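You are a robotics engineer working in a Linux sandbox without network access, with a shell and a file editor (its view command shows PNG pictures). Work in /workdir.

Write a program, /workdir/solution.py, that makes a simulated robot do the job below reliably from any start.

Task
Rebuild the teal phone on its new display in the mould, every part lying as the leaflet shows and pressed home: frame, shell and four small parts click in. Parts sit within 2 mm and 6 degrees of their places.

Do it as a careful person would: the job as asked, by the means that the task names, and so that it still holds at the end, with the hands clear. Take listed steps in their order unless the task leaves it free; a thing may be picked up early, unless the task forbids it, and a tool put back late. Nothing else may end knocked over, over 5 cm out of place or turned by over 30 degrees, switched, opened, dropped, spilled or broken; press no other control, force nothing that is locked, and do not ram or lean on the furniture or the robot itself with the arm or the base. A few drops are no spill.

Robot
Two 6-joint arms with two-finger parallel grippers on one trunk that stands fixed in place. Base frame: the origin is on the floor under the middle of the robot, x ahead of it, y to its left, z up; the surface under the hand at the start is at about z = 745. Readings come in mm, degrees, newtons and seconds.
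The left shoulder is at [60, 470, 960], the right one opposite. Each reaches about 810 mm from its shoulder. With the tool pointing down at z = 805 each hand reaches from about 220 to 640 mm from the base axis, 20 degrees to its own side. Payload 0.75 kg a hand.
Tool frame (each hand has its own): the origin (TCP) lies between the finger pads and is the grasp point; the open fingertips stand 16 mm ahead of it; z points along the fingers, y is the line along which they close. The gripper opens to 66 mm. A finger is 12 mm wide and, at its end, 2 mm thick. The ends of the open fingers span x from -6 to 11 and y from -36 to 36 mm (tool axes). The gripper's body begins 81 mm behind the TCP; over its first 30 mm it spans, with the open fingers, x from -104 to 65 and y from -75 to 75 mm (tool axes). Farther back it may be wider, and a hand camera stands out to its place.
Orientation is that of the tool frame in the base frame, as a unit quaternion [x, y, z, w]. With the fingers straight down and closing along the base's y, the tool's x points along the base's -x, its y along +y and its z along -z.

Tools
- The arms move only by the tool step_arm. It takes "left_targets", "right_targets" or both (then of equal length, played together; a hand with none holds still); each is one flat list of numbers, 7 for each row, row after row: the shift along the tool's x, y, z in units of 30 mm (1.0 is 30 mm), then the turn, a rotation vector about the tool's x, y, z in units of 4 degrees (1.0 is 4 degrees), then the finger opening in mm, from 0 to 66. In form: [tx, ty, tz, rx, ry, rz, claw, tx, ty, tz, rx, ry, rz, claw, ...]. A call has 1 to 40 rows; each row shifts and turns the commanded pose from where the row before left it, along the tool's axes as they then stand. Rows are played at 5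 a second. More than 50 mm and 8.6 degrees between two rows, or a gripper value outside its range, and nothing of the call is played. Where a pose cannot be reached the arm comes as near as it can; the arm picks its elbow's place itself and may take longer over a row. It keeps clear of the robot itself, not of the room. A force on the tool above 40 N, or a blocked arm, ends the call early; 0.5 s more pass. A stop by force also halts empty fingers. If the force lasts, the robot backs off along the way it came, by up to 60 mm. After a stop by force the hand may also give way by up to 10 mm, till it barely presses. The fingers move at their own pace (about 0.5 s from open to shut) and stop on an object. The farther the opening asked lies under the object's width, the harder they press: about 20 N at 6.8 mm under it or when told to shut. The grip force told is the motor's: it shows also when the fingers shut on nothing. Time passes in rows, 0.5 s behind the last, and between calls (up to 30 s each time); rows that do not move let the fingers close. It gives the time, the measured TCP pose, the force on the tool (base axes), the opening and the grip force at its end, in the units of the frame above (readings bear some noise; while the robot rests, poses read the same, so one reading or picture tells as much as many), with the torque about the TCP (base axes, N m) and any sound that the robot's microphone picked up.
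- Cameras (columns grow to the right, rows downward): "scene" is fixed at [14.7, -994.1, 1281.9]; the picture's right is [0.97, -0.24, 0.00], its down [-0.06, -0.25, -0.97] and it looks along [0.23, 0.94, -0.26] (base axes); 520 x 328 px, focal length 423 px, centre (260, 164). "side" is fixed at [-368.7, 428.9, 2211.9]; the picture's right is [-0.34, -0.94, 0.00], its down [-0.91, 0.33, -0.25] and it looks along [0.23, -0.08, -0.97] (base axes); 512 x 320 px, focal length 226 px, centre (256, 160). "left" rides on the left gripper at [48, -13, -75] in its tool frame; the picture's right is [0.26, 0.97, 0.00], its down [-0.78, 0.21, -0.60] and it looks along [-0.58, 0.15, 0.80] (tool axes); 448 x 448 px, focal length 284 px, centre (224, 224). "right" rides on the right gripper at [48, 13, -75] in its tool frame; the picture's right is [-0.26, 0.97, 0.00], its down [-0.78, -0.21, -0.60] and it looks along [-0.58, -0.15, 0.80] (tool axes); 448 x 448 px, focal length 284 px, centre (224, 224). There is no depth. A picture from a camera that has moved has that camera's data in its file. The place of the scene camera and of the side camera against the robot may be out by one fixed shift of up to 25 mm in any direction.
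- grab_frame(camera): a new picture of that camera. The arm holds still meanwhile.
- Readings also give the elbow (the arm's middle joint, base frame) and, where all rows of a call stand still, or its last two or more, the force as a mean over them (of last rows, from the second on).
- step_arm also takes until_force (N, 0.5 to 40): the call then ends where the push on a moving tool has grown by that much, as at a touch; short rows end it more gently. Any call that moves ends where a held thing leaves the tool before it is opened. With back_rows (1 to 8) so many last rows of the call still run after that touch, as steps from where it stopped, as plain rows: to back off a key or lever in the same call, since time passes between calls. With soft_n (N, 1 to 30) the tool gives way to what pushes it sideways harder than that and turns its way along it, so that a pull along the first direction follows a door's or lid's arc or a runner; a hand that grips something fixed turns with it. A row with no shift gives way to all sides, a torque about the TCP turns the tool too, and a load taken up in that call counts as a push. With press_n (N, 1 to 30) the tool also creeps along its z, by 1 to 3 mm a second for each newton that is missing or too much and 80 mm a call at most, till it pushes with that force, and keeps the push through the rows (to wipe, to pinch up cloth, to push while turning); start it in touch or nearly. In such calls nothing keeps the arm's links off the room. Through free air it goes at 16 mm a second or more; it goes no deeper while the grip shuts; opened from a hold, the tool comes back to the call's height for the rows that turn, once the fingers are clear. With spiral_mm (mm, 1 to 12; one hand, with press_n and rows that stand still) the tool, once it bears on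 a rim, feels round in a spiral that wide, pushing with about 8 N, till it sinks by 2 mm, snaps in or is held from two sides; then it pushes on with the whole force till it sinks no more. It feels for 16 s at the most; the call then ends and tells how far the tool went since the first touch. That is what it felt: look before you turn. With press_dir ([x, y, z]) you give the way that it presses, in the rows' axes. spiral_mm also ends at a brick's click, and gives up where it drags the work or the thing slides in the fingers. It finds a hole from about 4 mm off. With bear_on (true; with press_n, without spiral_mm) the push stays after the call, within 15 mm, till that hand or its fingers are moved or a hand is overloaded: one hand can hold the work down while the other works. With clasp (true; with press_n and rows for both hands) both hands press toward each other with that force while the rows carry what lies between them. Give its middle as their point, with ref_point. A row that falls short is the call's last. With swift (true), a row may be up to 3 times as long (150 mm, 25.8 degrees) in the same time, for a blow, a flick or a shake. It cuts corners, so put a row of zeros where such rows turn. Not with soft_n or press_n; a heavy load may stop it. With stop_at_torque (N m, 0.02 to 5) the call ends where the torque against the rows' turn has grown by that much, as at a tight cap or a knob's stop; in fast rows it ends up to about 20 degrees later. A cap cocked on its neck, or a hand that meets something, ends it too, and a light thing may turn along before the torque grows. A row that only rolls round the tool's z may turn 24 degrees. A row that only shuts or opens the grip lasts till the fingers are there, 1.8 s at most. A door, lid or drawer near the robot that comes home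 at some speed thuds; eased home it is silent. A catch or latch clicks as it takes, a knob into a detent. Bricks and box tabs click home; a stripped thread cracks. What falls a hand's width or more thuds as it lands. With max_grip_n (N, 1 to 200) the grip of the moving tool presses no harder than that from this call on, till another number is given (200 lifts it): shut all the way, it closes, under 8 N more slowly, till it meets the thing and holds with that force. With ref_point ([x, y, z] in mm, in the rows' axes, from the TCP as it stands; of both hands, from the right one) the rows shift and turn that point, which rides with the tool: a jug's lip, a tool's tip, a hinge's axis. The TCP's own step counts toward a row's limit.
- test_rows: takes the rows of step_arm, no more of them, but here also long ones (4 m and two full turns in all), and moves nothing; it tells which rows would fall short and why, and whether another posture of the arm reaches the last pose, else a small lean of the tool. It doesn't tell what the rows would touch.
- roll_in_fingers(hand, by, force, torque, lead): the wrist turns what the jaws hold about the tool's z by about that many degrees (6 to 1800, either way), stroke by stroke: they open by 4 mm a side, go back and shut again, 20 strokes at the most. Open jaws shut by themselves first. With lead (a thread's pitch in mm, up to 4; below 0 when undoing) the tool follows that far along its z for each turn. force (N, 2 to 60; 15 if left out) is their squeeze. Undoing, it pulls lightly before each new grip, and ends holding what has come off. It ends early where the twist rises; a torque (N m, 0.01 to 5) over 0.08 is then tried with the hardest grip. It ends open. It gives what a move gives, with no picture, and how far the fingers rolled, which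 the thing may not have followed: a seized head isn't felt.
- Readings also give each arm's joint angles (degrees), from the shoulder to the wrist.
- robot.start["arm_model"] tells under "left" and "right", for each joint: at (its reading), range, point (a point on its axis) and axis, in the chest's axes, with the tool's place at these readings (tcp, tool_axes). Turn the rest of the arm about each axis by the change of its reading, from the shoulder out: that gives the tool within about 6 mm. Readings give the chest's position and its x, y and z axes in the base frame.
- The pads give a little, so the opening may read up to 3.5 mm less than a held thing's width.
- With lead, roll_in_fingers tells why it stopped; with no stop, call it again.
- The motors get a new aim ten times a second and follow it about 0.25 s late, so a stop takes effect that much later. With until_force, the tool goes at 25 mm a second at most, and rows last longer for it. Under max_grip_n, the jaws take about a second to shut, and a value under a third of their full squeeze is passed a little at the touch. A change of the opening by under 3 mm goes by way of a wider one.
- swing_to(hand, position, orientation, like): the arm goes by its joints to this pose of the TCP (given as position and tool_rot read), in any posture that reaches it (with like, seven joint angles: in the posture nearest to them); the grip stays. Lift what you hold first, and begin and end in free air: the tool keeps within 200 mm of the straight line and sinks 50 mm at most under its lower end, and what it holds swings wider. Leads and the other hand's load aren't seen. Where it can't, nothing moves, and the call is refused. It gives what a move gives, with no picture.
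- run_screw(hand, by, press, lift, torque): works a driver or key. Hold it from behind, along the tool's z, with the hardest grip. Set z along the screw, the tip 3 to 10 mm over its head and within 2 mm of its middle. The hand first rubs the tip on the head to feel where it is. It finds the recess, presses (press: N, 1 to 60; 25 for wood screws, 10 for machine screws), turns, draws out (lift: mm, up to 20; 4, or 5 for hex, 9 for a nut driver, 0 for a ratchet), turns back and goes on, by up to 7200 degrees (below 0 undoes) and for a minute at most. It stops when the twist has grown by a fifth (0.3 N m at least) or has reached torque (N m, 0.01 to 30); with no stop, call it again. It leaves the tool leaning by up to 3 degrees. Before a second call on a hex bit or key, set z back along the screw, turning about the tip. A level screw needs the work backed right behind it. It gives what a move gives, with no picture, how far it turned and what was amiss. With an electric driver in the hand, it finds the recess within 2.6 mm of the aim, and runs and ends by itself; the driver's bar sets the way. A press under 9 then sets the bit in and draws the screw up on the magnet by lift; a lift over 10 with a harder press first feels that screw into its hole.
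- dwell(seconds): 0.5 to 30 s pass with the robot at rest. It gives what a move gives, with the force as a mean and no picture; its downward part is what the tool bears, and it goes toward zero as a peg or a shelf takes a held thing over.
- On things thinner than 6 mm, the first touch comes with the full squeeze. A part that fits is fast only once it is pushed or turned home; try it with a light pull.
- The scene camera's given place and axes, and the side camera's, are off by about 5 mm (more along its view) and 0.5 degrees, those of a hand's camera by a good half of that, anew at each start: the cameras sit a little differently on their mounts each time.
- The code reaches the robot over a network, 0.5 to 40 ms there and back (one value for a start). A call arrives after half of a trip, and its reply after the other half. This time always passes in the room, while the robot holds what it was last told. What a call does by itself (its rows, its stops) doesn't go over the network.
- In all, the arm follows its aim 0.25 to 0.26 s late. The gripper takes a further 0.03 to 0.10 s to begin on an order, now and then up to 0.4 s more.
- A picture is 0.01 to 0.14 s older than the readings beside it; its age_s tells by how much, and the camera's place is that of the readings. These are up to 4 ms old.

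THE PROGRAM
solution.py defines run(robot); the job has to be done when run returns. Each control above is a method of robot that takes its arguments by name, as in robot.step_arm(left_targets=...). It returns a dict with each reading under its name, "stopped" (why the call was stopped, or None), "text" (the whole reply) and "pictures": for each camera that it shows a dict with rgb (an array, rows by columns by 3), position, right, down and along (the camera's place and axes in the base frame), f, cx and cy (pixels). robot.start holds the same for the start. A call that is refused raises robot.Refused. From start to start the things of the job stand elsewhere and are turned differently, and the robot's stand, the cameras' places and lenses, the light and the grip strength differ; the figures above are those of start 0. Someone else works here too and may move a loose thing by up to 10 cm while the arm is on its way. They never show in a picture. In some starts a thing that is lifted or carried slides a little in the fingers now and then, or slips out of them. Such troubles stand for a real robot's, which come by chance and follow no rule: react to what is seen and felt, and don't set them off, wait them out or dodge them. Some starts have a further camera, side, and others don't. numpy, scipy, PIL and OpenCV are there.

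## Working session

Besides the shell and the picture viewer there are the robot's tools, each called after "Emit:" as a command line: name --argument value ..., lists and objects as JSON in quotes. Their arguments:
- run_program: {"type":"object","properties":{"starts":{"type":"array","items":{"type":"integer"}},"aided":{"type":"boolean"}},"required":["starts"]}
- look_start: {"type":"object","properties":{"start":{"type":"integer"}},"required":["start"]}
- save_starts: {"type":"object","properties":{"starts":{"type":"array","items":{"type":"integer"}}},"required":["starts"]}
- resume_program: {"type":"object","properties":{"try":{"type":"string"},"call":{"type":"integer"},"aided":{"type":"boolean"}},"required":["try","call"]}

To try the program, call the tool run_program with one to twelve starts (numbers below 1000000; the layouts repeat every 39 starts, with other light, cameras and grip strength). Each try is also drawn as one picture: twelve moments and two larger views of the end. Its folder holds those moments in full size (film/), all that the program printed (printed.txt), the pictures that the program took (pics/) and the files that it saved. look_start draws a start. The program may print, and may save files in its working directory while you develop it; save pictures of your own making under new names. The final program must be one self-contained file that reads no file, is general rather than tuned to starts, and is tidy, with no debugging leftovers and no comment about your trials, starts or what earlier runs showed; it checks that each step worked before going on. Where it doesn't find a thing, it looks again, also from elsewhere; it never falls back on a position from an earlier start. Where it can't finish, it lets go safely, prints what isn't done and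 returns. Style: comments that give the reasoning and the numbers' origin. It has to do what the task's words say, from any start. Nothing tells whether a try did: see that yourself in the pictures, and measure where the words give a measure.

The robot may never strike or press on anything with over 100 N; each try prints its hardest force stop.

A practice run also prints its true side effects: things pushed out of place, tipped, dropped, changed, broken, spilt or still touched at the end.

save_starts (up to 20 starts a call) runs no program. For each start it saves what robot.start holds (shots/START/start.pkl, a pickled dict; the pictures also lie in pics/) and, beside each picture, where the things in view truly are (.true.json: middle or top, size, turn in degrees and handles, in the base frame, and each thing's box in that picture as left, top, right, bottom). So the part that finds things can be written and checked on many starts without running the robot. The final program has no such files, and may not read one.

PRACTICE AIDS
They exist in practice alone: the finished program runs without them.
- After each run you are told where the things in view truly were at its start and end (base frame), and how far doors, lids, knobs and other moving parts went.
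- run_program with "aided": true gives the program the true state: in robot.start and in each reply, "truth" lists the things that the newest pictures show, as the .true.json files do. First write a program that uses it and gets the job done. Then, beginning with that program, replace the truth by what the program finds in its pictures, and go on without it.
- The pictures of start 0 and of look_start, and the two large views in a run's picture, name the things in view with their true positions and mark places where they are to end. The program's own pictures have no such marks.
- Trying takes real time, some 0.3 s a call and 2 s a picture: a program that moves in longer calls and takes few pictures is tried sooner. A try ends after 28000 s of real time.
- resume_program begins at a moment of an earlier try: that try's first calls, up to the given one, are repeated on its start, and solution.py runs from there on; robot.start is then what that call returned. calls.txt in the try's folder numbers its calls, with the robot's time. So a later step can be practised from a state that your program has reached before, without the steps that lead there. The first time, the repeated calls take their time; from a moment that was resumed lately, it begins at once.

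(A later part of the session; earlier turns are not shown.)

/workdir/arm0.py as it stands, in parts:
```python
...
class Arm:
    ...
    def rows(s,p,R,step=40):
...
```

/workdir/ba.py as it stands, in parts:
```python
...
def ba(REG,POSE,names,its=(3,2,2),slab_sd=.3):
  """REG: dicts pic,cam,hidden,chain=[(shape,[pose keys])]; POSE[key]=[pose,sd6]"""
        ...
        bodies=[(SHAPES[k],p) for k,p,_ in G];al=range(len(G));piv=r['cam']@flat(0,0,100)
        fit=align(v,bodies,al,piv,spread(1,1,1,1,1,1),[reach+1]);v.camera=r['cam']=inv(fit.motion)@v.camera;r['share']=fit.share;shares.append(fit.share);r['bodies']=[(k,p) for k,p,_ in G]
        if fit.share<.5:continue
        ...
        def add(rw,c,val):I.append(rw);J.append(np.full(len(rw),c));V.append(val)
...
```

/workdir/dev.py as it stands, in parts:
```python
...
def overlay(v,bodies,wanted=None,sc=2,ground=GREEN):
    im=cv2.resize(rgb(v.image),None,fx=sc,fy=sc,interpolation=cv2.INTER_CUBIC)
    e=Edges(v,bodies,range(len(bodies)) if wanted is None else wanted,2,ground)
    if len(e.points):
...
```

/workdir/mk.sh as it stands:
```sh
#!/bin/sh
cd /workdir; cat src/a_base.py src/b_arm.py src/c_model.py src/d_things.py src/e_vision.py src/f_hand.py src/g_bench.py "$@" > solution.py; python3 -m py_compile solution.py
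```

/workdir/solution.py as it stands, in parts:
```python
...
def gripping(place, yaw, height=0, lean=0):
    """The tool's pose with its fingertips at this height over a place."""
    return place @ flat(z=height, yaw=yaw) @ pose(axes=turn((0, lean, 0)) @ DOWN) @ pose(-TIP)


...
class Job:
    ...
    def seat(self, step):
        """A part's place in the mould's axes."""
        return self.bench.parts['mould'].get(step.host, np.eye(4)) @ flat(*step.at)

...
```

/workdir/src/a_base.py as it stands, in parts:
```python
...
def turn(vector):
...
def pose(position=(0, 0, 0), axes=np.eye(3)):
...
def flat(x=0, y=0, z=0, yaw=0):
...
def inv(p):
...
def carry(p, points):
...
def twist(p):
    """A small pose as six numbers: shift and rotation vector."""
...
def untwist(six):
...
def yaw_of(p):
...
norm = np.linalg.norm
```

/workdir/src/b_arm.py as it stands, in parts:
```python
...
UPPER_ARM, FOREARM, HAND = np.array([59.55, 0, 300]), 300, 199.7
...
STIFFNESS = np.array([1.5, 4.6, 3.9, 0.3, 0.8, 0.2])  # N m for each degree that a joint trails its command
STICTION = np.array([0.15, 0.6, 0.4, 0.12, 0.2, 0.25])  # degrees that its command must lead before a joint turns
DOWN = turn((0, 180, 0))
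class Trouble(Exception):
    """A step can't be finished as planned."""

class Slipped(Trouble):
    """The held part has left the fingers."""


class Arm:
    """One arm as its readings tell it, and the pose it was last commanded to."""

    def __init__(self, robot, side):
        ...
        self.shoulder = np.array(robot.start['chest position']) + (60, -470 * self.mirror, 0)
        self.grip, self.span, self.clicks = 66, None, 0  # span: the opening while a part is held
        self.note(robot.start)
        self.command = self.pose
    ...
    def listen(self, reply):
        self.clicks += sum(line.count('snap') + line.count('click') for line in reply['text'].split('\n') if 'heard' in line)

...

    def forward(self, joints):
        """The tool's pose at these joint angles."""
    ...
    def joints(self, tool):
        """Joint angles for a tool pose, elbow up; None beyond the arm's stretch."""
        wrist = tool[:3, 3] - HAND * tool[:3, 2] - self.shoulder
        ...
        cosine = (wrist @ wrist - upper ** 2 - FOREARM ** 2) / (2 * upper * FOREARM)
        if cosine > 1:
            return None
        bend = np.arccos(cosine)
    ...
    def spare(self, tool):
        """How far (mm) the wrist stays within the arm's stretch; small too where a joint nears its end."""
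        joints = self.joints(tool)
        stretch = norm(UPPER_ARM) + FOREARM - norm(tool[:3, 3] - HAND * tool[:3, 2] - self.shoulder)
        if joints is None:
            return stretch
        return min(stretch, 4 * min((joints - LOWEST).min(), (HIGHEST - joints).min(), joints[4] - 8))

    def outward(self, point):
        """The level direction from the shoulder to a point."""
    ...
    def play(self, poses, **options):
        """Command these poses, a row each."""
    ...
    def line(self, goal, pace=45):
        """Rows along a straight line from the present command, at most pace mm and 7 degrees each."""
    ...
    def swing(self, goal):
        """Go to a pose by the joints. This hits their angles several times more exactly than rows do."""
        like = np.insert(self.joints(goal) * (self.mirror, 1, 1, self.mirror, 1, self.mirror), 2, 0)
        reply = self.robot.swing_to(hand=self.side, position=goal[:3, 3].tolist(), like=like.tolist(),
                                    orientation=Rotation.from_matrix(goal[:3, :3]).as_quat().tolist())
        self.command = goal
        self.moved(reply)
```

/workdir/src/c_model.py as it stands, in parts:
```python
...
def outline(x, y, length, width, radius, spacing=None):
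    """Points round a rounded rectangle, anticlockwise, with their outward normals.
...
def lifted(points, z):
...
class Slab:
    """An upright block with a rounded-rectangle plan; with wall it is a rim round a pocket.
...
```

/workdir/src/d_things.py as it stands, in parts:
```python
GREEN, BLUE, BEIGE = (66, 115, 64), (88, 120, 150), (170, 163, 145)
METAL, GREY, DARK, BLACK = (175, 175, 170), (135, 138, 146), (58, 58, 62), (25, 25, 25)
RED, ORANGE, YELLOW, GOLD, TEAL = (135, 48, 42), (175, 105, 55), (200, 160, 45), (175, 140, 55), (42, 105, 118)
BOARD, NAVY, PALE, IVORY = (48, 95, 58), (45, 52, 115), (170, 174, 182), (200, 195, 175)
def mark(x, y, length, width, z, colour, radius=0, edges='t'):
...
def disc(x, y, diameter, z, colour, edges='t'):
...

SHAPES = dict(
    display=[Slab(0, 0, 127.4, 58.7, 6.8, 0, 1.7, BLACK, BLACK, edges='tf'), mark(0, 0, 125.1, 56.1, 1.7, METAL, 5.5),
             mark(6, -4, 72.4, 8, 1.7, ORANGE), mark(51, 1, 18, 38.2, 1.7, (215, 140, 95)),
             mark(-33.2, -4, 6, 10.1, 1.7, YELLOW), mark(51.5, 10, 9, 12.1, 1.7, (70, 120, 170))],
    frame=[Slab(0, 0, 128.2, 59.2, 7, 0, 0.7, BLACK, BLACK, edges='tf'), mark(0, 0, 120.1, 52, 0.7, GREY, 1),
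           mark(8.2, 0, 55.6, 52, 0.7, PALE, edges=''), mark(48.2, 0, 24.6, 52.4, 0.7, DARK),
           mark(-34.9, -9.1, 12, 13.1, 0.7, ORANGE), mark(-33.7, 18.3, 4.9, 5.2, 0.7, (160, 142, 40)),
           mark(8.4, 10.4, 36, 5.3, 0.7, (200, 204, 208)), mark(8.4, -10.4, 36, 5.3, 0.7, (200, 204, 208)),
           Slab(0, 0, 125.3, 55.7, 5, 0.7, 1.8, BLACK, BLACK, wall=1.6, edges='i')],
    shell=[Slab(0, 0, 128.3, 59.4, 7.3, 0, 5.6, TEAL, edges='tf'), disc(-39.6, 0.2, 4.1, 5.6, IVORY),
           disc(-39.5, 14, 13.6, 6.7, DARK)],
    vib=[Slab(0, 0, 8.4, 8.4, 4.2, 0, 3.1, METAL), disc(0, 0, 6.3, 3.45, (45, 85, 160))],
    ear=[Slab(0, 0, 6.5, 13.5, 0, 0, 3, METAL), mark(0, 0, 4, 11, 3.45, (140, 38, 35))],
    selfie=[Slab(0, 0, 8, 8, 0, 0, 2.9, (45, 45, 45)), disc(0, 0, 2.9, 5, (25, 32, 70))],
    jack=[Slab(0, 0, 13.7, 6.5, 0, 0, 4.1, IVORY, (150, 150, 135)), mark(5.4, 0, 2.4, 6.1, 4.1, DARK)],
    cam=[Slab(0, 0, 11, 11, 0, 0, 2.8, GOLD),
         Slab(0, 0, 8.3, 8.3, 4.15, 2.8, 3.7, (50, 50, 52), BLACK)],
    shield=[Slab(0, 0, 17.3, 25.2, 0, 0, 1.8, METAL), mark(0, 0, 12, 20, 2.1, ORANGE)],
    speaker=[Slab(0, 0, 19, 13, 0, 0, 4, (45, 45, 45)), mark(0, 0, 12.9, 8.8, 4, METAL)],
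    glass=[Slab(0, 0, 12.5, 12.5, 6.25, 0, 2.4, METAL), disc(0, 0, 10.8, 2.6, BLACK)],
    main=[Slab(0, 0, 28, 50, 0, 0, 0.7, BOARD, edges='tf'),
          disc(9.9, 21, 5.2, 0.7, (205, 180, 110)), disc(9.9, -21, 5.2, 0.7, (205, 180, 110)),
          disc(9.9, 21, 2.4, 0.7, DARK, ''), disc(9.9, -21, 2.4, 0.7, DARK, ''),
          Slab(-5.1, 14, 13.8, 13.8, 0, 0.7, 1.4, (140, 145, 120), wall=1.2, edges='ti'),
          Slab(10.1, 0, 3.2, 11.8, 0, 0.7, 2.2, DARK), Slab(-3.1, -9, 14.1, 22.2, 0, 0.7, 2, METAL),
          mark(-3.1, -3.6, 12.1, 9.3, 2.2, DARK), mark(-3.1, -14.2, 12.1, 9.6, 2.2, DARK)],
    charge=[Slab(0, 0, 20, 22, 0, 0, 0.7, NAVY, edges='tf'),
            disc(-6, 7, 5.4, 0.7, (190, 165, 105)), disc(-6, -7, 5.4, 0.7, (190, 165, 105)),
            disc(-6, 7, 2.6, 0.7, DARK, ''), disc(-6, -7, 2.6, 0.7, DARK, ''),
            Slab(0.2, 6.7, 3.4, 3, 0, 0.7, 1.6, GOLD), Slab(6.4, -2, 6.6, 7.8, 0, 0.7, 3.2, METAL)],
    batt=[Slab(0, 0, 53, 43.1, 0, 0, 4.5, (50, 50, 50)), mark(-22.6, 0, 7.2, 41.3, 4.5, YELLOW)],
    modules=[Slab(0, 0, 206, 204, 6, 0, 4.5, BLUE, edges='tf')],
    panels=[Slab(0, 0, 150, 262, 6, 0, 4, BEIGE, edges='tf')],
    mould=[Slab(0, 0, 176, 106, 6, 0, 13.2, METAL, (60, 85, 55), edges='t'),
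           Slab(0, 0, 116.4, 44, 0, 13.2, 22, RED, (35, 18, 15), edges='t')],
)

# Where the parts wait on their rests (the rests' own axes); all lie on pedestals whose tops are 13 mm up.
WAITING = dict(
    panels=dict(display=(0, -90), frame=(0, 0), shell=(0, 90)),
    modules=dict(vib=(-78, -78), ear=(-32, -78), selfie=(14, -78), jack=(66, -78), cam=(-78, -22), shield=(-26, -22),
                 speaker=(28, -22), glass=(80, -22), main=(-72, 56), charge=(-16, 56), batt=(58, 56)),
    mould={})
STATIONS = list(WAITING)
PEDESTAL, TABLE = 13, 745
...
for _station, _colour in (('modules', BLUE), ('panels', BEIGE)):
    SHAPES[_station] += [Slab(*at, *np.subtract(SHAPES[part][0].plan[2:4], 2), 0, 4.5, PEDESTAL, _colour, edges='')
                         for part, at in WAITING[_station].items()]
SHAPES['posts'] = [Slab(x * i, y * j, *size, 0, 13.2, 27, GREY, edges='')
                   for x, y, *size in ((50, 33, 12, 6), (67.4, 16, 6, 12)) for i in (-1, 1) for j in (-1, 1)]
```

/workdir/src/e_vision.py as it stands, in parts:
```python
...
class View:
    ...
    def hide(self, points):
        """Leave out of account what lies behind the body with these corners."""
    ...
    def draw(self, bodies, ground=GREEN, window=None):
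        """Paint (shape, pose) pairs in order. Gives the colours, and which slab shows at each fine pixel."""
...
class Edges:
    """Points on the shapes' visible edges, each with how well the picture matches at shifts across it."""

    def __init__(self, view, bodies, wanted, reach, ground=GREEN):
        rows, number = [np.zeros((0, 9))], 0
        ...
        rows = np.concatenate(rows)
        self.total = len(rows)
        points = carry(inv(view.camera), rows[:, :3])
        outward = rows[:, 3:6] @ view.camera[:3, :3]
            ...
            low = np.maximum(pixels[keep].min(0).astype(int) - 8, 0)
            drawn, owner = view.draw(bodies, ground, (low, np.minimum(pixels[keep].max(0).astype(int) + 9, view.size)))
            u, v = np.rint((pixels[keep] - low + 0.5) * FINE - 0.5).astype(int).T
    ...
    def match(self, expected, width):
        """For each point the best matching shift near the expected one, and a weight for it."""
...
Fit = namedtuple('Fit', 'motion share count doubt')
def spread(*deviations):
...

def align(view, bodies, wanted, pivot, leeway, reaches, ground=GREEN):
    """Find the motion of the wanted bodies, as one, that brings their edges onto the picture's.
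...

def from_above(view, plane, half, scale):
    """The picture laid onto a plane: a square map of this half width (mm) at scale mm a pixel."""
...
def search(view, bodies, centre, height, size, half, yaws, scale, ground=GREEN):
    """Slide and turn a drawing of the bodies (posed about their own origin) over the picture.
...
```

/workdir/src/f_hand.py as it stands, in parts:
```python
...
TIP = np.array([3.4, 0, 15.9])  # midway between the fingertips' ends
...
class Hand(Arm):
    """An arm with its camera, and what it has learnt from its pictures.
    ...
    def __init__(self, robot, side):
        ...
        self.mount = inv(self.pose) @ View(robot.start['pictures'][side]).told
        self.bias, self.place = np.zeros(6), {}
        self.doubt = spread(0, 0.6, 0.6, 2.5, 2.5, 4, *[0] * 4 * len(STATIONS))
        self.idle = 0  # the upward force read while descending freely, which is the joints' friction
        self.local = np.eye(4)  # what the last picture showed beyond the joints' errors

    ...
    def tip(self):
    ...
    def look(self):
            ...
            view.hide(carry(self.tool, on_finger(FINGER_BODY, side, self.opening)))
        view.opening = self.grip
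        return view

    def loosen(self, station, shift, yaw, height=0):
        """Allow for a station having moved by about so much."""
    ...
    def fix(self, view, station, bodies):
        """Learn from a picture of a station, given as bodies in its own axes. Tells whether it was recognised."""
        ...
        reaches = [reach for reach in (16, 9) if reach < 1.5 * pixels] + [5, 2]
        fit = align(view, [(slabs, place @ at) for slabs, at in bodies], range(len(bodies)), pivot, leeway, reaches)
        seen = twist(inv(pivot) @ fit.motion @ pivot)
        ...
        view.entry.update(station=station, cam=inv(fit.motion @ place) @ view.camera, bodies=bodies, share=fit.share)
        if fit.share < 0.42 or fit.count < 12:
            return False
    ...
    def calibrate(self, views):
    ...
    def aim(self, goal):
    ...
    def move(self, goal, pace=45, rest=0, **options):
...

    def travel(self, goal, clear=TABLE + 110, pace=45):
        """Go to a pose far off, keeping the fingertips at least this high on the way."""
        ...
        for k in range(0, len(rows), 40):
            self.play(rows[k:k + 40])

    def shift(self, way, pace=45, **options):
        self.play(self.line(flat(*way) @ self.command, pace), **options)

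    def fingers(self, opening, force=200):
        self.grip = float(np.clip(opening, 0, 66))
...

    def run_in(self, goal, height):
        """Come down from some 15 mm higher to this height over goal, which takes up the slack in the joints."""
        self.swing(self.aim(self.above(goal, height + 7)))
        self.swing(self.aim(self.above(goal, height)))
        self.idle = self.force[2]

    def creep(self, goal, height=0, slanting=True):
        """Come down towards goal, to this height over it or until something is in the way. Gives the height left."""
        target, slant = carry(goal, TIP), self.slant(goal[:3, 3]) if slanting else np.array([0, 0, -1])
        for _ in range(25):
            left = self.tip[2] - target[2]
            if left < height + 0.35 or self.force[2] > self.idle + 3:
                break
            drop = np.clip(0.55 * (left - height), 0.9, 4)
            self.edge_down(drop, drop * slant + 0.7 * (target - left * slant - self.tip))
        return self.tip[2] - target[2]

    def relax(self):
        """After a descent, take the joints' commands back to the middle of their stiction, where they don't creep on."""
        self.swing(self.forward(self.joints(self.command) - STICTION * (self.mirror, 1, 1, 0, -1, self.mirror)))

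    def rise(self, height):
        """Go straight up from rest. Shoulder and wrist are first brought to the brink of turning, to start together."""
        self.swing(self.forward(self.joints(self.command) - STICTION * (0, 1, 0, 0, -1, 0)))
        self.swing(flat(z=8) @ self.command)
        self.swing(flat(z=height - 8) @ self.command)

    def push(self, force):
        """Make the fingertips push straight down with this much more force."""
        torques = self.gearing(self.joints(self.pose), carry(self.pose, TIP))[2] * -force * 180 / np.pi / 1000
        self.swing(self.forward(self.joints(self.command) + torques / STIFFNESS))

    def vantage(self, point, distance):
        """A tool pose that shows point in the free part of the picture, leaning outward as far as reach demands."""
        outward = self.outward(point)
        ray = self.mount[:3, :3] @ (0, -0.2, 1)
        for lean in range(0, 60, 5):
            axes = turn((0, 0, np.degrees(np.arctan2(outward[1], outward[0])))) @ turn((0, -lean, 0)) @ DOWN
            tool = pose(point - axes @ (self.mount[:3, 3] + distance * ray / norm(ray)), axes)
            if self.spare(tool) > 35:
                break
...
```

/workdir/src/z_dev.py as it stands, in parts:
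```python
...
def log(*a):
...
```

View /workdir/v/a.png

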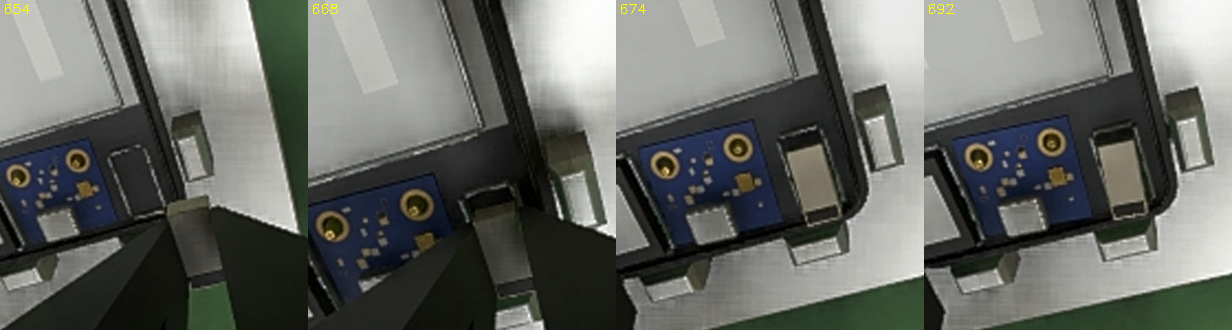

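```bash
cd /workdir; cp -r src src_v1; python3 - <<'EOF'
def sub(path,a,b,cnt=1):
    s=open(path).read();assert a in s,(path,a);open(path,'w').write(s.replace(a,b,cnt))
def cut(path,a,b,new):
    s=open(path).read();i=s.index(a);j=s.index(b,i) if b else len(s);open(path,'w').write(s[:i]+new+s[j:])
P='src/b_arm.py'
sub(P,"STICTION = np.array([0.15, 0.6, 0.4, 0.12, 0.2, 0.25])","STICTION = np.array([0.13, 0.9, 0.3, 0.12, 0.15, 0.25])")
cut(P,"class Slipped","class Arm:","")
cut(P,"        self.grip, self.span","        self.note(robot.start)","""        self.grip, self.clicks = 66, 0  # clicks: clips heard taking, less those heard letting go
        self.held = self.span = None  # a held part's pose in the tool, and the opening while it is held
""")
cut(P,"        self.clicks += sum(","    def forward","""        heard = ' '.join(line for line in reply['text'].split('\\n') if line.startswith('heard'))
        self.clicks += heard.count('snap') - heard.count('pop')

    def moved(self, reply):
        \"\"\"Take in the reply to a move, and raise what went wrong in it.\"\"\"
        self.note(reply)
        stopped = reply.get('stopped') or ''
        if stopped:
            self.command = self.pose
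        if self.held is not None and ('left the tool' in stopped or self.opening < self.span - 2.5):
            self.held = None
            raise Trouble('it slipped from the fingers')
        if stopped and 'left the tool' not in stopped:
            raise Trouble(stopped)

""")
sub(P,'elbow up; None beyond the arm\'s stretch."""','elbow up."""')
sub(P,"        if cosine > 1:\n            return None","        if cosine > 1:\n            raise Trouble('out of reach')")
cut(P,"        joints = self.joints(tool)\n        stretch","        return min(stretch, 4","""        stretch = norm(UPPER_ARM) + FOREARM - norm(tool[:3, 3] - HAND * tool[:3, 2] - self.shoulder)
        if stretch <= 0:
            return stretch
        joints = self.joints(tool)
""")
cut(P,"        reply = self.robot.swing_to","        self.command = goal\n        self.moved","""        try:
            reply = self.robot.swing_to(hand=self.side, position=goal[:3, 3].tolist(), like=like.tolist(),
                                        orientation=Rotation.from_matrix(goal[:3, :3]).as_quat().tolist())
        except self.robot.Refused as refusal:
            raise Trouble(str(refusal)) from None
""")

P='src/d_things.py'
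cut(P,"SHAPES = dict(","# Where the parts wait",'''SHAPES = dict(
    display=[Slab(0, 0, 128.2, 59, 7.1, 0, 1.3, BLACK, BLACK, edges='tf'), mark(0, 0, 125.9, 56.4, 1.3, METAL, 5.7),
             mark(6, -4, 72.4, 8, 1.3, ORANGE), mark(51.3, 1, 18.2, 38.2, 1.3, (215, 140, 95)),
             mark(-33.2, -4, 6, 10.2, 1.3, YELLOW), mark(51.7, 10.1, 9, 12.1, 1.3, (70, 120, 170))],
    frame=[Slab(0, 0, 128.1, 59, 7, 0, 0.9, BLACK, BLACK, edges='tf'), mark(0, 0, 120.1, 52.3, 0.9, GREY, 1),
           mark(8.2, 0, 55.6, 52, 0.9, PALE, edges=''), mark(48.2, 0, 24.8, 52.4, 0.9, DARK),
           mark(-34.85, -9.1, 12, 13.1, 0.9, ORANGE), mark(-33.6, 18.35, 4.75, 5.15, 0.9, (160, 142, 40)),
           mark(8.5, 10.45, 36.2, 5.3, 0.9, (200, 204, 208)), mark(8.5, -10.45, 36.2, 5.3, 0.9, (200, 204, 208)),
           Slab(0, 0, 125.2, 55.85, 4.8, 0.9, 1.95, BLACK, BLACK, wall=1.7, edges='i')],
    shell=[Slab(0, 0, 127.9, 59, 7.1, 0, 6, TEAL, edges='tf'), disc(-39.5, 0.1, 4.1, 6, IVORY),
           disc(-39.5, 14, 13.7, 7.15, DARK)],
    vib=[Slab(0, 0, 8.3, 8.3, 4.15, 0, 3.3, METAL), disc(0, 0, 6.2, 3.7, (45, 85, 160))],
    ear=[Slab(0, 0, 6.6, 13.5, 0, 0, 2.85, METAL), mark(0, 0, 4, 10.9, 3.4, (140, 38, 35))],
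    selfie=[Slab(0, 0, 8.1, 8.1, 0, 0, 2.85, (45, 45, 45)), disc(0, 0, 2.7, 4.6, (25, 32, 70))],
    jack=[Slab(0, 0, 13.5, 6.45, 0, 0, 4, IVORY, (150, 150, 135)), mark(5.55, 0, 2.35, 5.9, 4, DARK)],
    cam=[Slab(0, 0, 11, 11, 0, 0, 2.85, GOLD), Slab(0, 0, 8.15, 8.15, 4.075, 2.85, 4, (50, 50, 52), BLACK)],
    shield=[Slab(0, 0, 17.3, 25.2, 0, 0, 2, METAL), mark(0, 0, 11.95, 19.95, 2.35, ORANGE)],
    speaker=[Slab(0, 0, 18.9, 13, 0, 0, 4.2, (45, 45, 45)), mark(0, 0, 13, 9, 4.2, METAL)],
    glass=[Slab(0, 0, 12, 12, 6, 0, 2.45, METAL), disc(0, 0, 10.6, 2.6, BLACK)],
    main=[Slab(0, 0, 27.8, 50.1, 0, 0, 1, BOARD, edges='tf'),
          disc(9.95, 21.05, 5.3, 1, (205, 180, 110)), disc(9.95, -21.05, 5.3, 1, (205, 180, 110)),
          disc(9.95, 21.05, 2.4, 1, DARK, ''), disc(9.95, -21.05, 2.4, 1, DARK, ''),
          Slab(-5.1, 14.05, 14.1, 14.1, 0, 1, 1.3, (140, 145, 120), wall=1.4, edges='ti'),
          Slab(10.2, 0, 3.2, 11.8, 0, 1, 2.4, DARK), Slab(-3, -9, 14.4, 22.25, 0, 1, 2.25, METAL),
          mark(-3.1, -3.5, 12.1, 9, 2.4, DARK), mark(-3.1, -14.2, 12.1, 9.45, 2.4, DARK)],
    charge=[Slab(0, 0, 19.9, 21.9, 0, 0, 0.8, NAVY, edges='tf'),
            disc(-6, 7.1, 5.6, 0.8, (190, 165, 105)), disc(-6, -6.9, 5.6, 0.8, (190, 165, 105)),
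            disc(-6, 7.1, 2.6, 0.8, DARK, ''), disc(-6, -6.9, 2.6, 0.8, DARK, ''),
            Slab(0.2, 6.6, 3.4, 3.1, 0, 0.8, 1.7, GOLD), Slab(6.35, -2.1, 6.7, 8.2, 0, 0.8, 3.35, METAL)],
    batt=[Slab(0, 0, 52.9, 43.2, 0, 0, 4.55, (50, 50, 50)), mark(-22.5, 0, 7.3, 41.5, 4.55, YELLOW)],
    modules=[Slab(0, 0, 206, 204, 6, 0, 4.25, BLUE, edges='tf')],
    panels=[Slab(0, 0, 150, 262, 6, 0, 4.05, BEIGE, edges='tf')],
    mould=[Slab(0, 0, 176, 106, 6, 0, 13.6, METAL, (60, 85, 55)), Slab(0, 0, 116.2, 44.1, 0, 13.6, 22, RED, (35, 18, 15))],
)

''')
sub(P,"0, 4.5, PEDESTAL","0, 4.2, PEDESTAL");sub(P,"0, 13.2, 27, GREY","0, 13.6, 27.5, GREY")

P='src/e_vision.py'
cut(P,"def align(","def from_above",'''def align(views, bodies, wanted, pivot, leeway, reaches):
    """Find the motion of the wanted bodies, as one, that brings their edges onto those in the pictures.

    leeway: the covariance of their shift along and turn about the pivot's axes. reaches: pixels
    searched in each pass. Gives the motion, the share of the edge points that agree with it, their
    number, and the covariance that is left."""
    prior, motion = np.linalg.inv(leeway), np.eye(4)
    for reach in reaches:
        moved = [(slabs, motion @ place if k in wanted else place) for k, (slabs, place) in enumerate(bodies)]
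        edges = [Edges(view, moved, wanted, reach) for view in views]
        if min(len(edge.points) for edge in edges) < 4:
            return Fit(motion, 0.0, 0, leeway)
        parts = [edge.slopes(view, motion @ pivot) for edge, view in zip(edges, views)]
        slopes, so_far, step = np.concatenate(parts), twist(inv(pivot) @ motion @ pivot), np.zeros(6)
        for width in np.geomspace(reach, 0.7, 8):
            found, weight = np.hstack([edge.match(part @ step, width) for edge, part in zip(edges, parts)])
            weighted = slopes.T * weight / max(0.6, width / 2) ** 2  # edges are good to about 0.6 px
            information = weighted @ slopes + prior
            step = np.linalg.solve(information, weighted @ found - prior @ so_far)
        motion = motion @ pivot @ untwist(step) @ inv(pivot)
    return Fit(motion, np.mean(weight > 0.15), np.sum(weight > 0.15), np.linalg.inv(information))


''')
sub(P,"def __init__(self, view, bodies, wanted, reach, ground=GREEN):","def __init__(self, view, bodies, wanted, reach):")
sub(P,"view.draw(bodies, ground, (low,","view.draw(bodies, GREEN, (low,")
sub(P,"        self.total = len(rows)\n","")

P='src/f_hand.py'
sub(P,"        self.idle = 0  # the upward force read while descending freely, which is the joints' friction\n","        self.free = []  # the joints' lags and the upward force (their friction) at each step of a free descent\n")
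sub(P,"fit = align(view, [","fit = align([view], [")
sub(P,"fit.share < 0.42","fit.share < 0.55")
cut(P,"    def run_in(","    def vantage",'''    def run_in(self, goal, height):
        """Come down from some 15 mm higher to this height over goal, which takes up the slack in the joints."""
        self.swing(self.aim(self.above(goal, height + 7)))
        self.swing(self.aim(self.above(goal, height)))
        self.free = [np.r_[self.lag(), self.force[2]]]

    def bearing(self):
        """How hard the hand bears on something. Friction alone reads as about 2.4 N on the way down."""
        return self.force[2] - np.clip(np.median(self.free, 0)[6], 2, 3.5)

    def creep(self, goal, height=0, slanting=True):
        """Come down towards goal, to this height over it or until something bears or clicks. Gives the height left."""
        target, clicks = carry(goal, TIP), self.clicks
        slant = self.slant(goal[:3, 3]) if slanting else np.array([0, 0, -1])
        for _ in range(25):
            left = self.tip[2] - target[2]
            if left < height + 0.35 or self.bearing() > 2.5 or self.clicks != clicks:
                break
            if slanting and left > 2:
                self.free.append(np.r_[self.lag(), self.force[2]])
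            drop = np.clip(0.55 * (left - height), 0.9, 4)
            self.edge_down(drop, drop * slant + 0.7 * (target - left * slant - self.tip))
        return self.tip[2] - target[2]

    def push(self, down, aside=(0, 0)):
        """Make the fingertips push with this much more force, downward and along the table."""
        gearing = self.gearing(self.joints(self.pose), carry(self.pose, TIP))[:3]
        torques = np.r_[aside, -down] @ gearing * 180 / np.pi / 1000
        self.swing(self.forward(self.joints(self.command) + torques / STIFFNESS))

    def relax(self):
        """After a descent, take every joint's command back to the middle of its stiction: no push is left."""
        lags = np.median(self.free[-4:], 0)[:6] - STICTION * (self.mirror, 1, 1, 0, -1, self.mirror)
        self.swing(self.forward(self.joints(self.pose) + lags))

    def rise(self, height):
        """Go up from the relaxed state. The first millimetres are by shoulder and wrist alone, which is straightest."""
        start, step = self.tip[2], np.array([0, -0.4, 0, 0, 0.35, 0])
        joints = self.joints(self.command) - STICTION * (0, 1, 0, 0, 0, 0)
        for count in range(1, 5):
            self.swing(self.forward(joints + step * count))
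            if self.tip[2] > start + 4:
                break
        self.swing(flat(z=start + height - self.tip[2]) @ self.forward(self.joints(self.command) - STICTION * (0, 0, 1, 0, 0, 0)))

''')
sub(P,"        view.opening = self.grip\n","        view.opening = self.grip\n        view.entry = {}\n") if False else None
EOF
cat > src/g_bench.py <<'EOF'

# ---------------------------------------------------------------- what is where

LYING = spread(1.5, 1.5, 0.02, 0.02, 0.02, 5)  # leeway of a part that lies flat where it is expected
PROPPED = spread(1.5, 1.5, 1.5, 6, 6, 5)  # and of one that may lean on something
NAMES = dict(panels='panel rest', modules='module rest', mould='mould', display='display', frame='mid frame',
             vib='vibration motor', selfie='selfie camera', ear='earpiece', main='main board', shield='shield lid',
             cam='main camera', charge='charging board', speaker='loudspeaker', jack='headphone jack', batt='battery',
             shell='shell', glass='camera glass')


def corners(part, place):
    rings = [lifted(outline(*slab.plan)[0], z) for slab in SHAPES[part] for z in (slab.z0, slab.z1)]
    return carry(place, np.concatenate(rings))


def radius(thing):
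    return norm(SHAPES[thing][0].plan[2:4]) / 2


class Bench:
    """Which parts lie on or by each station, posed in its axes; and how the hands find them."""

    def __init__(self):
        self.parts = {station: {part: flat(*at, PEDESTAL) for part, at in parts.items()}
                      for station, parts in WAITING.items()}

    def station_of(self, part):
        return next((station for station in STATIONS if part in self.parts[station]), None)

    def bodies(self, station, without=None):
        lying = [(SHAPES[part], at) for part, at in self.parts[station].items() if part != without]
        return [(SHAPES[station], np.eye(4))] + lying + [(SHAPES['posts'], np.eye(4))] * (station == 'mould')

    def sight(self, hand, station, near, half):
        """Seek a station in a new picture, within half of a point. Tells whether it was found."""
        view, bodies = hand.look(), self.bodies(station)
        yaws = np.arange(-180, 0 if station == 'mould' else 180, 8)  # the bare mould looks the same both ways round
        place, score = search(view, bodies, near, 0.7 * PEDESTAL, radius(station) + 12, half, yaws, 3)
        log('sight', station, score, place[:3, 3], yaw_of(place))
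        if score < 0.4:
            return False
        hand.loosen(station, 15, 6, 0 if station in hand.place else 3)
        hand.place[station] = flat(*place[:2, 3], hand.place.get(station, place)[2, 3], yaw_of(place))
        return hand.fix(view, station, bodies)

    def locate(self, hand, station, spot):
        """Look over a spot, and then round about it, until the station is found; then look again from right over it."""
        hand.grip = 66 if hand.held is None else hand.grip
        for aside in ((0, 0), (-60, 100), (-60, -100), (100, 0), (0, 0)):
            near = np.r_[np.add(spot, aside), TABLE]
            hand.travel(hand.vantage(near, 330))
            if self.sight(hand, station, near, 220):
                hand.travel(hand.vantage(hand.place[station][:3, 3], 250))
                if hand.fix(hand.look(), station, self.bodies(station)):
                    hand.unsure.discard(station)
                    return
        raise Trouble(f'the {NAMES[station]} was not found')

    def watch(self, hand, station, held=None, without=None, needed=True):
        """Take a picture at a station and learn from it. Gives the view, its camera posed in the station's axes.

        held: the part in the fingers; without: a part that may not be where it was; needed: the station must show."""
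        view = hand.look()
        fingers = view.hidden.copy()
        if held:
            view.hide(corners(held, hand.tool @ hand.held))
        if without:
            view.hide(corners(without, hand.place[station] @ self.parts[station][without]))
        hand.loosen(station, 0.2, 0.1)
        if not hand.fix(view, station, self.bodies(station)) and needed:
            hand.unsure.add(station)
            raise Trouble(f'the {NAMES[station]} is not where it was')
        view.hidden, view.camera = fingers, inv(hand.place[station]) @ view.camera
        return view

    def measure(self, views, station, part, at, leeway, reaches=(7, 3, 2)):
        """Fit one part, expected at this pose in a station's axes, in pictures. Gives its pose and the fit."""
        bodies = self.bodies(station, part)
        fit = align(views, bodies + [(SHAPES[part], at)], [len(bodies)], at, leeway, reaches)
        log('measure', part, fit.share, fit.count, twist(inv(at) @ fit.motion @ at))
        return fit.motion @ at, fit

    def follow_phone(self, view):
        """The phone has some play between the mould's posts: measure where it now lies."""
        lying = self.parts['mould']
        fit = align([view], self.bodies('mould'), range(1, len(lying) + 1), np.eye(4), spread(0.3, 0.3, 0.02, 0.02, 0.02, 0.2), (2, 2))
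        log('phone', fit.share, twist(fit.motion))
        if fit.share > 0.6:
            lying.update({part: fit.motion @ at for part, at in lying.items()})

    def seek(self, hand, part, near):
        """Find a part that has gone astray near a point."""
        hand.grip = 66
        for aside, distance in (((0, 0), 170), ((0, 0), 300), ((-40, 50), 200), ((-40, -50), 200)):
            hand.travel(hand.vantage(np.r_[near[:2] + aside, TABLE], distance))
            hand.look().entry['tag'] = 'stray'
        raise Stuck(f'the {NAMES[part]} was not found')
EOF
cat > src/h_job.py <<'EOF'

# ---------------------------------------------------------------- the job

# The steps in the leaflet's order.
# host, at: what a part lies on, and where. yaw: 0 or 180 grips across its width, 90 along its length.
# depth: how far the fingertips stay over its underside (enough to clear the pockets' 1.1 mm rims, where it is thick enough).
# lead: the height over its place at which it meets its guides. stop: the height down to which it goes freely while held.
Step = namedtuple('Step', 'part host at yaw depth lead stop clicks')
STEPS = [Step('display', 'mould', (0, 0, 23), 0, -1.4, 4.5, 0, False),
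         Step('frame', 'display', (0, 0, 2.05), 0, -0.9, 3.5, 1.3, True),
         Step('vib', 'frame', (-55.4, 18.6, 1.2), 180, 1.8, 1.1, 0, False),
         Step('selfie', 'frame', (-55.4, -15, 1.5), 180, 1.7, 1.1, 0, False),
         Step('ear', 'frame', (-55.4, 2.05, 1), 90, 1.7, 1.1, 0, False),
         Step('main', 'frame', (-34.35, 0, 1), 180, -0.6, 3.5, 2, False),
         Step('shield', 'main', (-3, -9, 1.25), 180, 0.5, 1.8, 1.3, True),
         Step('cam', 'main', (-5.1, 14.05, 1.1), 90, 1.4, 0.8, 0, True),
         Step('charge', 'frame', (49.55, 2.1, 1.3), 0, -0.7, 3.2, 2, False),
         Step('speaker', 'frame', (49.7, -18.5, 1.4), 90, 2, 1.1, 0, True),
         Step('jack', 'frame', (52.3, 20.05, 1.3), 0, 2, 1.1, 0, False),
         Step('batt', 'frame', (8.55, 0, 1.5), 0, 2, 1.1, 0, False),
         Step('shell', 'frame', (0, 0, 1.5), 0, 2, 3, 1, True),
         Step('glass', 'shell', (-39.5, 14, 6.55), 180, 1.1, 0.8, 0, True)]

# Neither hand reaches both the module rest and the mould where they stand, so both are slid here for the work.
WORK = dict(mould=flat(285, -45, TABLE, -90), modules=flat(440, -280, TABLE, -90))
EXPECTED = dict(panels=(500, 340), mould=(530, 120), modules=(500, -130))  # where to look first


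def gripping(place, yaw, height=0, lean=0):
    """The tool's pose with its fingertips at this height over a place."""
    return place @ flat(z=height, yaw=yaw) @ pose(axes=turn((0, lean, 0)) @ DOWN) @ pose(-TIP)


def level(place):
    return flat(*place[:3, 3], yaw_of(place))


def width(step):
    return SHAPES[step.part][0].plan[2 if step.yaw % 180 else 3]


class Job:
    def __init__(self, robot):
        self.bench, self.left, self.right = Bench(), Hand(robot, 'left'), Hand(robot, 'right')
        self.busy, self.home, self.done = None, {}, []

    def use(self, hand):
        """Only one hand is over the work at a time; the other waits far to its own side."""
        if self.busy not in (hand, None):
            self.busy.travel(pose((330, -420 * self.busy.mirror, 950), DOWN))
        self.busy = hand
        return hand

    def prepare(self):
        for hand in (self.left, self.right):
            for x, y in ((350, 400), (430, 330), (330, 250)):
                hand.swing(pose((x, -y * hand.mirror, 950), DOWN))
                views = []
                for opening in (40, 66):
                    hand.fingers(opening)
                    views.append(hand.look())
                if hand.calibrate(views) > 0.75:
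                    break
        for station, hand in (('panels', self.left), ('mould', self.left), ('modules', self.right)):
            self.bench.locate(self.use(hand), station, EXPECTED[station])
            self.home[station] = hand.place[station]
        self.slide(self.right, 'modules', WORK['modules'])
        self.slide(self.left, 'mould', WORK['mould'])
        self.right.place['mould'] = self.left.place['mould']
        self.right.loosen('mould', 15, 6, 3)
        self.right.unsure.add('mould')

    def slide(self, hand, station, goal):
        """Slide a station over the table: a rest by the fingertips' friction on a bare spot, the heavier mould gripped."""
        if station != 'mould':
            handle, yaw, span = ((48, -52, 4.3), 90, 0) if station == 'modules' else ((0, -45, 4.1), 90, 0)
        elif 'display' in self.done:
            handle, yaw, span = (0, 0, 23), 0, 59
        else:
            handle, yaw, span = (-20, 0, 17.5), 0, 44

        def tool(place, lean):
            return gripping(place @ flat(*handle), yaw, 0, lean)

        start = self.use(hand).place[station]
        goal = flat(*goal[:2, 3], start[2, 3], yaw_of(goal))
        lean = max(range(-40, 41, 5), key=lambda a: min(30, *(hand.spare(tool(p, a)) for p in (start, goal))) - abs(a) / 10)
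        hand.grip = opening = min(span + 14, 66) if span else 30
        hand.travel(hand.above(tool(start, lean), 40))
        self.bench.watch(hand, station)
        start = hand.place[station]
        hand.run_in(tool(start, lean), 20)
        left = hand.creep(tool(start, lean), 0 if span else -3)
        hand.relax()
        lag = hand.lag()
        if span:
            hand.fingers(0)
        log('slide', station, lean, left, hand.opening)
        end, press = tool(goal, lean), 2 if span else 4
        hand.play([hand.command] * 2, press_n=press)
        hand.move(flat(z=hand.tool[2, 3] - end[2, 3]) @ end, 10, 8, press_n=press)
        for _ in range(3):
            miss = (end - hand.tool)[:3, 3] * (1, 1, 0)
            log('slid', twist(inv(end) @ hand.tool), hand.force, hand.opening)
            if norm(miss) < 12:
                break
            further = flat(*0.8 * miss) @ hand.command
            hand.play(hand.line(further, 5) + [further] * 10, press_n=press)
        hand.swing(hand.forward(hand.joints(hand.pose) + lag))  # the arm is wound up by some 30 mm: unwind it first
        hand.fingers(opening)
        hand.rise(40)
        self.bench.locate(hand, station, goal[:2, 3])
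        log('now', station, hand.place[station][:3, 3], yaw_of(hand.place[station]), hand.bias)

    def seat(self, step):
        """A part's place in the mould's axes."""
        return self.bench.parts['mould'].get(step.host, np.eye(4)) @ flat(*step.at)

    def pick(self, hand, step):
        bench, part = self.bench, step.part
        station = bench.station_of(part)
        lying = bench.parts[station]

        def goal():
            return gripping(level(hand.place[station] @ lying[part]), step.yaw, step.depth)

        def check(**how):
            at, fit = bench.measure([bench.watch(hand, station, **how)], station, part, lying[part], LYING)
            if fit.share < 0.45:
                self.last_seen = (hand.place[station] @ lying.pop(part))[:3, 3]
                raise Trouble('it is not where it was')
            lying[part] = at

        hand.grip = min(66, width(step) + (6 if station == 'mould' else 12))
        hand.travel(hand.above(goal(), 32), TABLE + 45, max_grip_n=200)
        check(without=part)
        hand.run_in(goal(), 14)
        check()
        left = hand.creep(goal(), 0.15)
        hand.relax()
        log('at part', part, twist(inv(goal()) @ hand.tool), left)
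        hand.fingers(0, 8)
        if not -2.5 < hand.opening - width(step) < 1.5:
            hand.fingers(width(step) + 8)
            hand.rise(30)
            raise Trouble('the fingers did not close on it')
        bench.watch(hand, station, without=part, needed=False)
        # The fingers centre and square the part; only its place along them and its pitch are as it lay.
        nominal = inv(gripping(np.eye(4), step.yaw, step.depth))
        x, _, z, _, pitch, _ = twist(inv(hand.tool) @ hand.place[station] @ lying.pop(part) @ inv(pose(axes=nominal[:3, :3])))
        hand.held, hand.span = pose((x, 0, z), turn((0, pitch, 0)) @ nominal[:3, :3]), hand.opening
        log('gripped', hand.opening - width(step), twist(hand.held @ inv(nominal)))
        before = hand.tip
        hand.rise(28)
        log('risen', hand.tip - before)

    def check_grip(self, hand, step):
        """Take a picture at the mould, and see how the held part sits in the fingers."""
        view = self.bench.watch(hand, 'mould', held=step.part)
        tool = inv(hand.place['mould']) @ hand.tool
        axes = np.kron(np.eye(2), hand.held[:3, :3].T)
        for slid in (spread(0.4, 0.1, 0.2, 0.3, 1, 0.3), spread(3, 0.1, 2, 0.3, 8, 0.3)):
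            at, fit = self.bench.measure([view], 'mould', step.part, tool @ hand.held, axes @ slid @ axes.T)
            if fit.share > 0.5:
                hand.held = inv(tool) @ at
                break

    def put(self, hand, step):
        def goal(height=0):
            return flat(z=height) @ hand.place['mould'] @ self.seat(step) @ inv(hand.held)

        def miss():
            return (inv(hand.place['mould'] @ self.seat(step)) @ hand.tool @ hand.held)[:3, 3]

        def is_in():
            return self.clicks() > clicks or miss()[2] < step.stop + 0.45

        clicks = self.clicks()
        hand.travel(hand.above(goal(step.lead), 32), TABLE + 45, 25)
        for tries_left in (3, 2, 1, 0):
            self.check_grip(hand, step)
            hand.run_in(goal(step.lead), 14)
            self.check_grip(hand, step)
            hand.creep(goal(step.lead))
            log('at lead', step.part, miss(), hand.bearing())
            if self.clicks() == clicks:
                hand.creep(goal(), -1, False)
            log('down', miss(), hand.bearing())
            for _ in range(7):
                way = (goal() - hand.tool)[:2, 3]
                if is_in() or norm(way) < 0.25:
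                    break
                hand.push(0, 0.45 * way / norm(way))
                log('  coax', miss(), hand.bearing())
            for _ in range(4 if step.clicks else 1):
                if self.clicks() == clicks:
                    hand.push(1.5)
                    log('  push', miss(), hand.bearing())
            hand.relax()
            log('relaxed', miss(), hand.bearing())
            self.check_grip(hand, step)
            log('seen', miss())
            if self.clicks() > clicks or np.abs(miss()[:2]).max() < 0.9 and miss()[2] < step.lead + 1 or not tries_left:
                break
            hand.rise(28)
        hand.held = None
        hand.fingers(width(step) + 6.5)
        self.bench.parts['mould'][step.part] = self.seat(step)
        before = hand.tip
        hand.rise(22)
        log('risen', hand.tip - before)

    def clicks(self):
        return self.left.clicks + self.right.clicks

    def inspect(self, hand, step):
        """Measure a part in the mould from two opposite sides. Gives how far its corners lie beside and over their places."""
        lying, views = self.bench.parts['mould'], []
        hand.grip = 66
        for yaw in (step.yaw, step.yaw - 180):
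            hand.travel(gripping(hand.place['mould'] @ self.seat(step), yaw, 22 + radius(step.part) / 2) @ flat(x=12), TABLE + 45)
            views.append(self.bench.watch(hand, 'mould', without=step.part))
        lying.pop(step.part)
        if lying:
            self.bench.follow_phone(views[-1])
        at, fit = self.bench.measure(views, 'mould', step.part, self.seat(step), PROPPED)
        if fit.share < 0.5:
            self.last_seen = (hand.place['mould'] @ at)[:3, 3]
            raise Trouble('it is not in its place')
        lying[step.part] = at
        off = corners(step.part, inv(self.seat(step)) @ at) - corners(step.part, np.eye(4))
        log('INSPECT', step.part, fit.share, twist(inv(self.seat(step)) @ at), np.abs(off[:, :2]).max(), off[:, 2].max())
        return np.abs(off[:, :2]).max(), off[:, 2].max()

    def press(self, hand, step, clicks):
        """Press on a part's middle with the shut fingertips until so many clips hold. Too much force springs a clip again."""
        top = max(slab.z1 for slab in SHAPES[step.part] if not slab.wall and norm(slab.plan[:2]) < 1)
        goal = gripping(level(hand.place['mould'] @ self.bench.parts['mould'][step.part]), step.yaw - 180, top)
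        hand.travel(hand.above(goal, 28), TABLE + 45)
        hand.fingers(0)
        hand.run_in(goal, 10)
        hand.creep(goal, -3)
        log('touch', step.part, hand.tip - carry(goal, TIP), hand.bearing())
        for _ in range(8 if radius(step.part) > 50 else 4):
            if self.clicks() < clicks:
                hand.push(1.5)
                log('  press', hand.tip - carry(goal, TIP), hand.bearing())
        hand.relax()
        hand.rise(22)

    def fit(self, step):
        """Do one step of the leaflet, and see that it is done."""
        bench, part = self.bench, step.part
        hand = self.use(self.left if part in WAITING['panels'] else self.right)
        clicks = self.clicks() + step.clicks
        for _ in range(6):
            try:
                for station in sorted(hand.unsure):
                    bench.locate(hand, station, hand.place[station][:2, 3])
                if hand.held is None:
                    if not bench.station_of(part):
                        bench.seek(hand, part, self.last_seen)
                    self.reach_for(hand, step)
                    self.pick(hand, step)
                self.put(hand, step)
                aside, high = self.inspect(hand, step)
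                for _ in range(3):
                    if self.clicks() < clicks and aside < 1.5:
                        self.press(hand, step, clicks)
                        aside, high = self.inspect(hand, step)
                if self.clicks() >= clicks and (step.clicks or aside < 1.2 and high < 1.0):
                    bench.parts['mould'][part] = flat(*bench.parts['mould'][part][:2, 3], self.seat(step)[2, 3], yaw_of(bench.parts['mould'][part]))
                    self.done.append(part)
                    return
                log('AGAIN', part)
            except Trouble as trouble:
                log('TROUBLE', part, trouble)
                if 'slipped' in str(trouble):
                    self.last_seen = hand.tip
                hand.swing(flat(z=max(15, TABLE + 70 - hand.tip[2])) @ hand.pose)
        raise Stuck(f'the {NAMES[part]} could not be fitted')

    def reach_for(self, hand, step):
        """Get ready to fetch a part: pull its rest nearer if need be, and look at the mould, which a panel will hide."""
        station = self.bench.station_of(step.part)
        lying = hand.place[station] @ self.bench.parts[station][step.part]
        short = 45 - hand.spare(gripping(level(lying), step.yaw, 30))
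        if short > 5 and station == 'panels':
            self.slide(hand, station, flat(*-(short + 15) * hand.outward(lying[:3, 3])) @ hand.place[station])
        if step.part in ('display', 'shell', 'glass'):
            hand.travel(hand.above(gripping(hand.place['mould'] @ self.seat(step), step.yaw), 60), TABLE + 80)
            self.bench.watch(hand, 'mould')

    def tidy(self):
        for station, hand in (('panels', self.left), ('mould', self.left), ('modules', self.right)):
            if norm((hand.place[station] - self.home[station])[:2, 3]) > 20:
                self.slide(hand, station, self.home[station])
        self.use(None)
EOF
python3 - <<'EOF'
def sub(path,a,b,cnt=1):
    s=open(path).read();assert a in s,(path,a);open(path,'w').write(s.replace(a,b,cnt))
sub('/workdir/src/b_arm.py','class Arm:','class Stuck(Exception):\n    """A step can\'t be finished at all."""\n\n\nclass Arm:')
P='/workdir/src/f_hand.py'
sub(P,"        self.bias, self.place = np.zeros(6), {}\n","        self.bias, self.place, self.unsure = np.zeros(6), {}, set()  # unsure: stations that must be sought anew\n")
sub(P,"def travel(self, goal, clear=TABLE + 110, pace=45):","def travel(self, goal, clear=TABLE + 110, pace=45, **options):")
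sub(P,"            self.play(rows[k:k + 40])","            self.play(rows[k:k + 40], **options)")
sub(P,'''    def shift(self, way, pace=45, **options):
        self.play(self.line(flat(*way) @ self.command, pace), **options)

''','')
sub('/workdir/dev.py',"range(len(bodies)) if wanted is None else wanted,2,ground)","range(len(bodies)) if wanted is None else wanted,2)")
sub('/workdir/ba.py',"align(v,","align([v],")
EOF
cat > x8.py <<'EOF'
def run(robot):
  try:
    J=Job(robot);J.prepare()
    for step in STEPS:J.fit(step)
    J.tidy();log('FINISHED',J.clicks())
  except (Trouble,Stuck) as e:log('STUCK',repr(e))
  finally:dump()
EOF
./mk.sh src/h_job.py src/z_dev.py x8.py; cat > t.py <<'EOF'
from dev import *
exec(open('src/h_job.py').read())
def arm(side):
    a=Arm.__new__(Arm);a.side=side;a.mirror=1 if side=='right' else -1;a.shoulder=np.array([60,-470*a.mirror,959.9]);return a
L,R=arm('left'),arm('right')
for s in STEPS:
    H=L if s.part in WAITING['panels'] else R
    at=s.at if s.host!='main' else (-39,s.at[1],0)
    print(s.part,[round(H.joints(gripping(WORK['mould']@flat(*at[:2],26),y,25))[5]) for y in(s.yaw,s.yaw-180)],round(H.spare(gripping(WORK['mould']@flat(*at[:2],26),s.yaw,25))),end='; ')
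EOF
python3 t.py
```

```text
display [23, -156] 38; frame [23, -156] 38; vib [-27, 153] 62; selfie [-23, 156] 76; ear [64, -115] 71; main [-26, 154] 89; shield [-25, 155] 88; cam [62, -117] 80; charge [149, -31] 106; speaker [61, -118] 168; jack [146, -33] 114; batt [151, -28] 94; shell [23, -156] 38; glass [-27, 153] 78; 
```

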